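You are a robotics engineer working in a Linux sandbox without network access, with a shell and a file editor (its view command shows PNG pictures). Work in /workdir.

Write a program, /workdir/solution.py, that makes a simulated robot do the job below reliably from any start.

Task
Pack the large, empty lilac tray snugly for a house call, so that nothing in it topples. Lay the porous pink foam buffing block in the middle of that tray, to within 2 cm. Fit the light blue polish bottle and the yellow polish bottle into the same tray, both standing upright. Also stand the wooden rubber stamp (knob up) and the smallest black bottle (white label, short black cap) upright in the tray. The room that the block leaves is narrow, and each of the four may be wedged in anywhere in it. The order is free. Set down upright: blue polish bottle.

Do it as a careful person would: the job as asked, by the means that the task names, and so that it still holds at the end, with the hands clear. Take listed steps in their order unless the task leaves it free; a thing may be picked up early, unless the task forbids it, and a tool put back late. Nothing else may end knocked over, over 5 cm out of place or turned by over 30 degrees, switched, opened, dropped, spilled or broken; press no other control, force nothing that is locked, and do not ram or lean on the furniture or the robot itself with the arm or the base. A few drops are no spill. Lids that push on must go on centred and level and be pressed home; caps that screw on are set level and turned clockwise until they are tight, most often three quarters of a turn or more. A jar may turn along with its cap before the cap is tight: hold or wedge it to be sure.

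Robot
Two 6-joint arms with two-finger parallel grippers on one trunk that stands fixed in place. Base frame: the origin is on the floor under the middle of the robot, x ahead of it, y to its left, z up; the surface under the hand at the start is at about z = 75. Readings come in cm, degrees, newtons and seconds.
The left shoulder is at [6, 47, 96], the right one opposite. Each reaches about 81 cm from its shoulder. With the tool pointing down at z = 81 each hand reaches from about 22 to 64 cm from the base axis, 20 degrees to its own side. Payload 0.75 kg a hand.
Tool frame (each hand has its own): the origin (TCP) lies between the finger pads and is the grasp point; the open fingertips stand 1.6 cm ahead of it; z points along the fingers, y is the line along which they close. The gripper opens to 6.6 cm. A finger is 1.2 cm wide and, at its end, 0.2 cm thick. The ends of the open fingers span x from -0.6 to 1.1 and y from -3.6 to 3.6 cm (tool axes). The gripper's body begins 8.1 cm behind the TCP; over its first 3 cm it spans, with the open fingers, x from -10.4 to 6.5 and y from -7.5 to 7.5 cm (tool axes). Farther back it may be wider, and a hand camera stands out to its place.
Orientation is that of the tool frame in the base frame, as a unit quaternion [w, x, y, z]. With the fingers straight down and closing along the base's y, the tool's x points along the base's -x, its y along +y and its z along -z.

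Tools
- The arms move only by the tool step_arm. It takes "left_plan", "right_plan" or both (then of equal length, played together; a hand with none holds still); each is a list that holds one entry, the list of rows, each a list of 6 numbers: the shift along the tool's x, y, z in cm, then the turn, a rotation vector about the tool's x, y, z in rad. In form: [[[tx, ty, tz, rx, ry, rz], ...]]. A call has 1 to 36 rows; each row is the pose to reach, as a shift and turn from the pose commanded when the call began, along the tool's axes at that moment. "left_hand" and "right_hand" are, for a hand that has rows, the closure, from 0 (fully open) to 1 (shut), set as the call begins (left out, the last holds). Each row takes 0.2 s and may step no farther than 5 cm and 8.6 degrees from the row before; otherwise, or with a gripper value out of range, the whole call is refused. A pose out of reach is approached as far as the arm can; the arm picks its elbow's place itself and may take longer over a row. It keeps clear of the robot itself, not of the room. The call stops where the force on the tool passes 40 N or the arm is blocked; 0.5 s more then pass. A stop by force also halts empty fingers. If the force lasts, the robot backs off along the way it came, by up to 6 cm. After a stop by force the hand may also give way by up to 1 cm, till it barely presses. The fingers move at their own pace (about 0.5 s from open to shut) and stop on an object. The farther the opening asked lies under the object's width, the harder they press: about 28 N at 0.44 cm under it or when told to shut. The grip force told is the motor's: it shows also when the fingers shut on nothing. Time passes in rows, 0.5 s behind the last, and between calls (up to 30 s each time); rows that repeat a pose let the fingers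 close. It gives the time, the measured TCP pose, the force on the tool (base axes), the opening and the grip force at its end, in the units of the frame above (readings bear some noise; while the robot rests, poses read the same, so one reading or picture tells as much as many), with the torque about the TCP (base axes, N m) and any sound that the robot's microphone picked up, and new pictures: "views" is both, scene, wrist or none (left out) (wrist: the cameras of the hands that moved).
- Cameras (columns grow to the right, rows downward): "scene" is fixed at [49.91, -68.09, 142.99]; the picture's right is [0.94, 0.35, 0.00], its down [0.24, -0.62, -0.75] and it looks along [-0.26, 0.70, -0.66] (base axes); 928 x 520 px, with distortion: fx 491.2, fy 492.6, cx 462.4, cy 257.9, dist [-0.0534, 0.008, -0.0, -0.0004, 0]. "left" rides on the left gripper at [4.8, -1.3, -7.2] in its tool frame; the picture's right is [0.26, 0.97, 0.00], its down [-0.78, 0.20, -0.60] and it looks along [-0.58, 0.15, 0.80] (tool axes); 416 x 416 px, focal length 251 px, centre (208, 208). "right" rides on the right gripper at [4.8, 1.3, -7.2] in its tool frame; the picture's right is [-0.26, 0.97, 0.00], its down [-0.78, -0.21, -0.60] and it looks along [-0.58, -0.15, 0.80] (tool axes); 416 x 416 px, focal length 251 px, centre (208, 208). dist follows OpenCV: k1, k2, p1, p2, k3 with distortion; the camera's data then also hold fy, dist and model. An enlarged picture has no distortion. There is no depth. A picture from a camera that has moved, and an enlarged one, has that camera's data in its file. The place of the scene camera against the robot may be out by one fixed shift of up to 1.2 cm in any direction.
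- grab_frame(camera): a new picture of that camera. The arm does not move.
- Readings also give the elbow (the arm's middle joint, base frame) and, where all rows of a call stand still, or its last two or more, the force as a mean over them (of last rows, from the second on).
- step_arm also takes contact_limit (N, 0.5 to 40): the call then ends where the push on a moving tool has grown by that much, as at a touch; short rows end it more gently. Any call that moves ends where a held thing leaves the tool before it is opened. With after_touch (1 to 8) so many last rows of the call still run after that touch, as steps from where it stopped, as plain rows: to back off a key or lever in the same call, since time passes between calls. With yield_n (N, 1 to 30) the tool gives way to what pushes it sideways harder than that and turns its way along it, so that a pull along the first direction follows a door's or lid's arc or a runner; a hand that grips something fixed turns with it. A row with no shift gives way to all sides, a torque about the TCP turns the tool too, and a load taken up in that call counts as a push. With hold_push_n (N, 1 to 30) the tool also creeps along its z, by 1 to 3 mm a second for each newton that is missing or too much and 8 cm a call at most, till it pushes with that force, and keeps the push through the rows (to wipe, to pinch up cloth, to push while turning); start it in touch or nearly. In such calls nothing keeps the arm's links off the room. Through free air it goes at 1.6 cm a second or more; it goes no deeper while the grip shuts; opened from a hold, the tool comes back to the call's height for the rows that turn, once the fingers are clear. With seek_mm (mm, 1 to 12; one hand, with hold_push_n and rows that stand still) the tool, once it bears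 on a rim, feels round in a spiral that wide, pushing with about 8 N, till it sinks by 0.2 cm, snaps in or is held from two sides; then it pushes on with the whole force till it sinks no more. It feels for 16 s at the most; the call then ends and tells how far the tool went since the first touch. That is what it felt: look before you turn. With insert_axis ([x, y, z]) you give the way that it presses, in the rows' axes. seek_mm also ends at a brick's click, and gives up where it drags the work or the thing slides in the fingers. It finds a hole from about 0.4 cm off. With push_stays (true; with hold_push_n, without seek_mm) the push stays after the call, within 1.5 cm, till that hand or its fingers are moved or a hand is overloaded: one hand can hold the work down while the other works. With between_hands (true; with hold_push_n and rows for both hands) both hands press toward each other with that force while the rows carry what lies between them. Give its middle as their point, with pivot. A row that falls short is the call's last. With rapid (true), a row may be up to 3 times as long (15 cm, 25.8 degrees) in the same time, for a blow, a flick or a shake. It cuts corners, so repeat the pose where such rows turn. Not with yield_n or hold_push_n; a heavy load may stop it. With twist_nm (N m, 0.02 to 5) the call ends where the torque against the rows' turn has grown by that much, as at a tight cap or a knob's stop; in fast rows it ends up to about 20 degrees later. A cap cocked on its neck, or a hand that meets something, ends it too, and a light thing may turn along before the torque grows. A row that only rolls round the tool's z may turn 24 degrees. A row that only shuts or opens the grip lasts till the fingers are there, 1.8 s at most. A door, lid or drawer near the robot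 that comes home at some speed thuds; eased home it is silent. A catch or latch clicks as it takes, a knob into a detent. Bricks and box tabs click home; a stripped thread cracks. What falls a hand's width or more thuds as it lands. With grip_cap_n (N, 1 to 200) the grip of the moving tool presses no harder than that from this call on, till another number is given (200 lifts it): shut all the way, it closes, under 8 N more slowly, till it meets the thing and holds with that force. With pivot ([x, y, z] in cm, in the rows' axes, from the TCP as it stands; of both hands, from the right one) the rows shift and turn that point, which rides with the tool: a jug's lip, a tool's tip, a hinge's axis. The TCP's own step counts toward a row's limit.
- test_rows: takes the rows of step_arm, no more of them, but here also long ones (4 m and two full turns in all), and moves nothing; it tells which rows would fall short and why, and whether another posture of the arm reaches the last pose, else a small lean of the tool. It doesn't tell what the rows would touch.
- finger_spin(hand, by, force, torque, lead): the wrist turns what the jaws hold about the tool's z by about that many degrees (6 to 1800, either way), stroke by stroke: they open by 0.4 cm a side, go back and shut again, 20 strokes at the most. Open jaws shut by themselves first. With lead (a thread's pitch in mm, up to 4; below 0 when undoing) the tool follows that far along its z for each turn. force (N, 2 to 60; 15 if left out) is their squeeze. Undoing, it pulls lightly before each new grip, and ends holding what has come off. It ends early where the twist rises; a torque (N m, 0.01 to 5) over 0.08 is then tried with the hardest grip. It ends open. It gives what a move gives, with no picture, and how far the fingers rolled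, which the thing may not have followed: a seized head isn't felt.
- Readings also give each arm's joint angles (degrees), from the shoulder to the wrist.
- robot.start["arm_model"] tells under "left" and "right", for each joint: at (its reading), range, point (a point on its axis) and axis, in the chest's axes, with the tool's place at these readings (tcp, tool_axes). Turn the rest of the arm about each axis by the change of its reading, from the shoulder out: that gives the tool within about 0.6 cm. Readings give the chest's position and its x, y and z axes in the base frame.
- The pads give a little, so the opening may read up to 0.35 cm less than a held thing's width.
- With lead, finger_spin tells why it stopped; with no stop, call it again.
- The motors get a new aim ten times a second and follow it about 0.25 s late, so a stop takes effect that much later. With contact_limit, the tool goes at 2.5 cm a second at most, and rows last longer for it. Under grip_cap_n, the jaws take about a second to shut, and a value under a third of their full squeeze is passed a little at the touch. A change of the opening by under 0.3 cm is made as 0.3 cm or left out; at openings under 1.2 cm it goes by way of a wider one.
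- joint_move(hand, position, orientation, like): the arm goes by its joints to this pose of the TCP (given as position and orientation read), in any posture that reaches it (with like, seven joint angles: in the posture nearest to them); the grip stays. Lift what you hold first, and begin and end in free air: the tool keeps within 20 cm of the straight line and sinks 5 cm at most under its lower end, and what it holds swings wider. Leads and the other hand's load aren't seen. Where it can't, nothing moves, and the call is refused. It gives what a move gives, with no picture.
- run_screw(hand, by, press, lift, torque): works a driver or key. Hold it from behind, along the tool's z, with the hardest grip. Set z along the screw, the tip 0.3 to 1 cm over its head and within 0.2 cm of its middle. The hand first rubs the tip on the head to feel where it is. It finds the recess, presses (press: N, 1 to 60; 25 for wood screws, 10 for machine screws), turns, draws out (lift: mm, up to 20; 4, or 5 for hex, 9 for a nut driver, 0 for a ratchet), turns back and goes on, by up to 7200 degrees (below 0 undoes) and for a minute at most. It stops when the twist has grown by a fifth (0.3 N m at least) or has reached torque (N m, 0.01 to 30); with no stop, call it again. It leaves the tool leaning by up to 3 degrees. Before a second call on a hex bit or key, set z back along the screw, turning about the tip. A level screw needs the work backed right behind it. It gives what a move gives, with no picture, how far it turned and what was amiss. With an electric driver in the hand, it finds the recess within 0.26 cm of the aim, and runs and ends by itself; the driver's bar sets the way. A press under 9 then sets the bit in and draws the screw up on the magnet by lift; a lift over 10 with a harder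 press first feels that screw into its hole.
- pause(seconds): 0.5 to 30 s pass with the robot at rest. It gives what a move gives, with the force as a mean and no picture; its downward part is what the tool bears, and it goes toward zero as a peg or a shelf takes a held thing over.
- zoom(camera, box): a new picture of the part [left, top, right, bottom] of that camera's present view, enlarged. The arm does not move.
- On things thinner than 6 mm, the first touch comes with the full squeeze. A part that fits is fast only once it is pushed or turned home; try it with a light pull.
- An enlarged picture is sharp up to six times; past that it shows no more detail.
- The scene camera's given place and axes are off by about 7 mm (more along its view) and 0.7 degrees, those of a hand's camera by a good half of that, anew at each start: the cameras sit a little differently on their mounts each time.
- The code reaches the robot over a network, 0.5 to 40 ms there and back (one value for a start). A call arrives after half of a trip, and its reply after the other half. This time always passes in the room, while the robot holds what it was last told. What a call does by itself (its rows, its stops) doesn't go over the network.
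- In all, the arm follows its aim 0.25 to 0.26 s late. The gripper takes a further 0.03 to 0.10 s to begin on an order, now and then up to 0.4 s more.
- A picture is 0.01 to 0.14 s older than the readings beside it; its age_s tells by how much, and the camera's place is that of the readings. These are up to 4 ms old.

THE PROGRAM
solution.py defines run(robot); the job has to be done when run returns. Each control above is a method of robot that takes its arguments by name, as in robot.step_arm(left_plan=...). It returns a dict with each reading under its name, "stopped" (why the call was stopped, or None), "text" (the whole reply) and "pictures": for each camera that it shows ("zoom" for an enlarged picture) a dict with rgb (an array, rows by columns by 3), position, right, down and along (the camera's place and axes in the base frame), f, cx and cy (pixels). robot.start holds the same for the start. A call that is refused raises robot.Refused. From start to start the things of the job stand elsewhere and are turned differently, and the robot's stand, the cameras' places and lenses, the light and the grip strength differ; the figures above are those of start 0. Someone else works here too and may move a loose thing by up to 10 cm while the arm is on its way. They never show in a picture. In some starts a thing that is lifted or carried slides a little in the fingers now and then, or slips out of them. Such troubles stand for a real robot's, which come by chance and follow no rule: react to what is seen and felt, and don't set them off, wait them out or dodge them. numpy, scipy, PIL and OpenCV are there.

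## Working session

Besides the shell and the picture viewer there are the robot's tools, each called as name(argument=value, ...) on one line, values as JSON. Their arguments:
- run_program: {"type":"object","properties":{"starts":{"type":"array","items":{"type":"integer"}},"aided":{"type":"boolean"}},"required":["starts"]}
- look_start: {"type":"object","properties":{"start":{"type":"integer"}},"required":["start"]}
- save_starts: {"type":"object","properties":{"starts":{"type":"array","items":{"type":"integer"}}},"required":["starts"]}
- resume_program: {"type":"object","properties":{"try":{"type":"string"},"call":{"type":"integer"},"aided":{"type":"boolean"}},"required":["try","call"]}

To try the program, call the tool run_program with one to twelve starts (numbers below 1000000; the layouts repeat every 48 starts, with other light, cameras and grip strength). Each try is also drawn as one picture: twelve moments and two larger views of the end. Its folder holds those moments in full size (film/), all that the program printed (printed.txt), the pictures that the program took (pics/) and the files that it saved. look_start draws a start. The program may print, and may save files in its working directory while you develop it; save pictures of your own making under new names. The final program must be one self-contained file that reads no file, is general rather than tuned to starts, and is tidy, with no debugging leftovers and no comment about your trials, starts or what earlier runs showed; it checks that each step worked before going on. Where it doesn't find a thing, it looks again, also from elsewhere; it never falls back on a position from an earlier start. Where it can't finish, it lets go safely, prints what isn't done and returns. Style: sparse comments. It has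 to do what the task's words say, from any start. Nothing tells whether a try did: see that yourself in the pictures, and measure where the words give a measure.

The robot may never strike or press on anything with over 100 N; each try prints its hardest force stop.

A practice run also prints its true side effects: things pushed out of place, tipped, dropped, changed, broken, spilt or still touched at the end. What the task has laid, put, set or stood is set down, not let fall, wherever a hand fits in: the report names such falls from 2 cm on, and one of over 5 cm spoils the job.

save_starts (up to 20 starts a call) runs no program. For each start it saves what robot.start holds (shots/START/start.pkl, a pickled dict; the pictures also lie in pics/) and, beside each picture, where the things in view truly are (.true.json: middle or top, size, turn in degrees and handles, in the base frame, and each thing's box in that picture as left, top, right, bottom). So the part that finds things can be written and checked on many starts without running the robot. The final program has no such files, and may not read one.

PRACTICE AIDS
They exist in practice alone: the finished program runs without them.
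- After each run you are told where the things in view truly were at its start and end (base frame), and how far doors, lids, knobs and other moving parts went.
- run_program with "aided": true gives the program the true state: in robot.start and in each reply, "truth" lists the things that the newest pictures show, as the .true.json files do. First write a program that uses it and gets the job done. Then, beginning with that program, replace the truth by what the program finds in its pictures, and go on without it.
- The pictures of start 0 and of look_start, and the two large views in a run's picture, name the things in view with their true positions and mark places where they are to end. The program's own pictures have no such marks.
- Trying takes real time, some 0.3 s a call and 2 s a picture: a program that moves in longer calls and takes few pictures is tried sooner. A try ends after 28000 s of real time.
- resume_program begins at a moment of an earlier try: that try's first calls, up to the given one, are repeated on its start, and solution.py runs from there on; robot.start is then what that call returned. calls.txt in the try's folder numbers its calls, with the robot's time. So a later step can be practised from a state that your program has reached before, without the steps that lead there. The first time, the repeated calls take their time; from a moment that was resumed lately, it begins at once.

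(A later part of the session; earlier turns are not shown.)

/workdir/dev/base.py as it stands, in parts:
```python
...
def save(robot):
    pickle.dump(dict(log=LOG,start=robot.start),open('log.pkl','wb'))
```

View /tmp/ends.png

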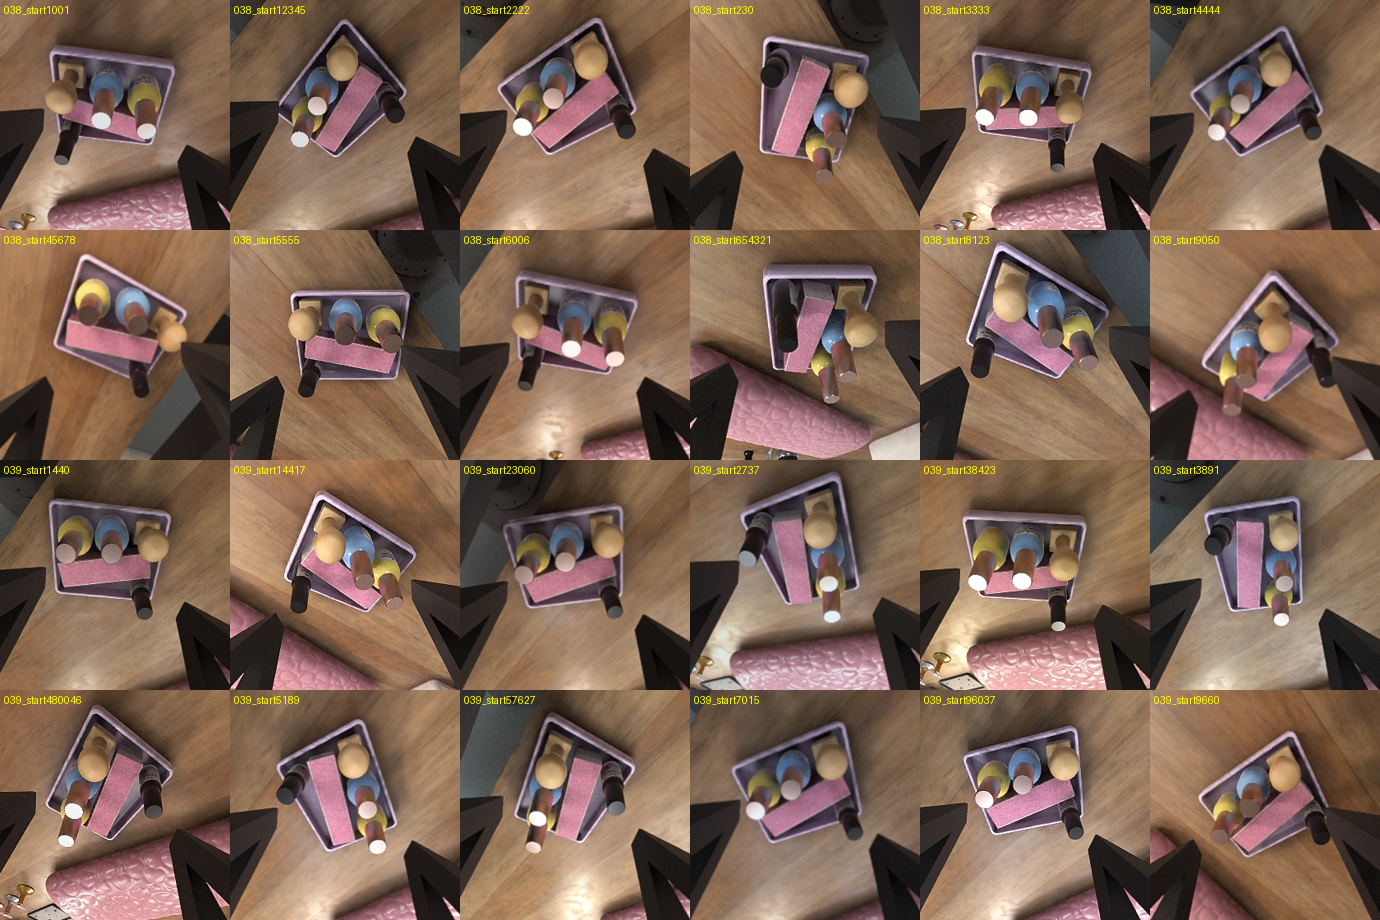

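View /tmp/m1.png

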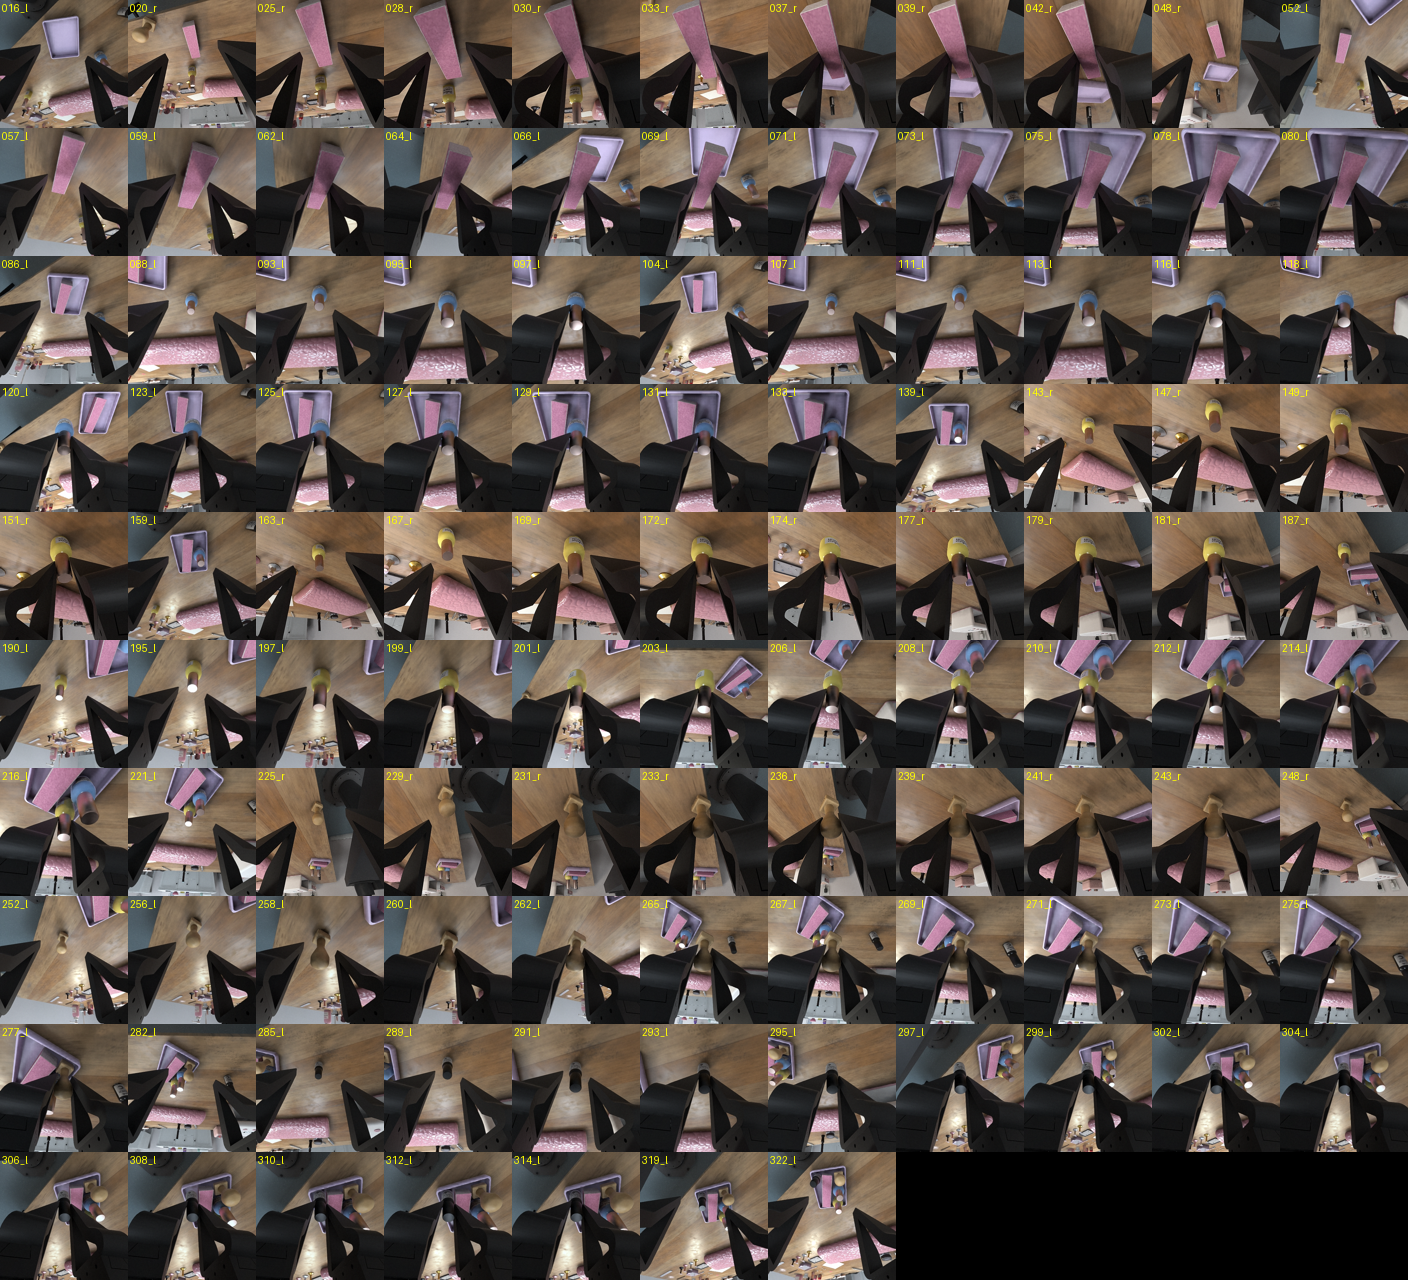

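```bash
cd /workdir && python3 - <<'E'
import glob
from PIL import Image,ImageDraw
S=190;W=Image.new('RGB',(7*S,3*S))
for j,r in enumerate((1440,7015,480046)):
    P=[p for p in sorted(glob.glob(f'runs/039_start{r}/pics/*.png')) if int(p.split('/')[-1][:3])>=18][:7]
    for i,p in enumerate(P):
        im=Image.open(p).convert('RGB').resize((S,S));ImageDraw.Draw(im).text((2,2),f"{r} "+p.split('/')[-1][:5],fill='yellow');W.paste(im,(i*S,j*S))
W.save('/tmp/m2.png')
E
cat runs/03[89]_*/printed.txt | sort | uniq -c
```

```text
     24 All five things are in the tray.
      6 Trying again: the buffing block is no longer under the hand
      1 Trying again: the left arm was stopped: stopped in row 7 (left hand): the held thing left the tool; the commanded pose is now the measured one
      1 Trying again: the left arm was stopped: stopped in row 8 (left hand): the held thing left the tool; the commanded pose is now the measured one
      1 Trying again: the right arm was stopped: stopped in row 6 (right hand): the held thing left the tool; the commanded pose is now the measured one
```

View /tmp/m2.png

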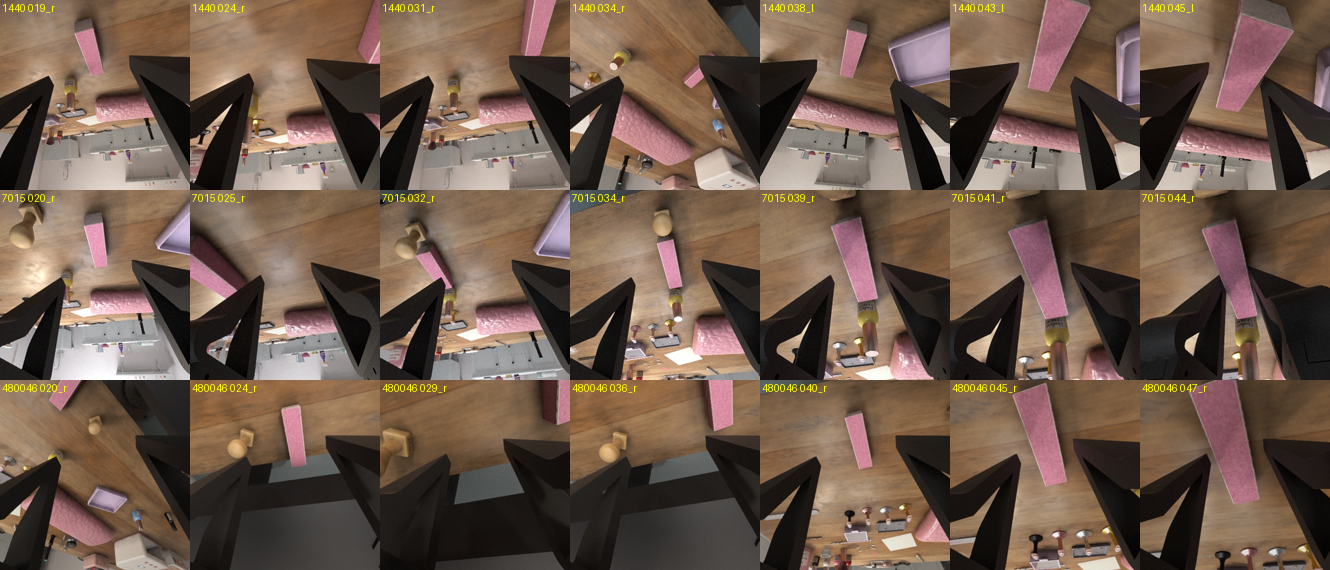

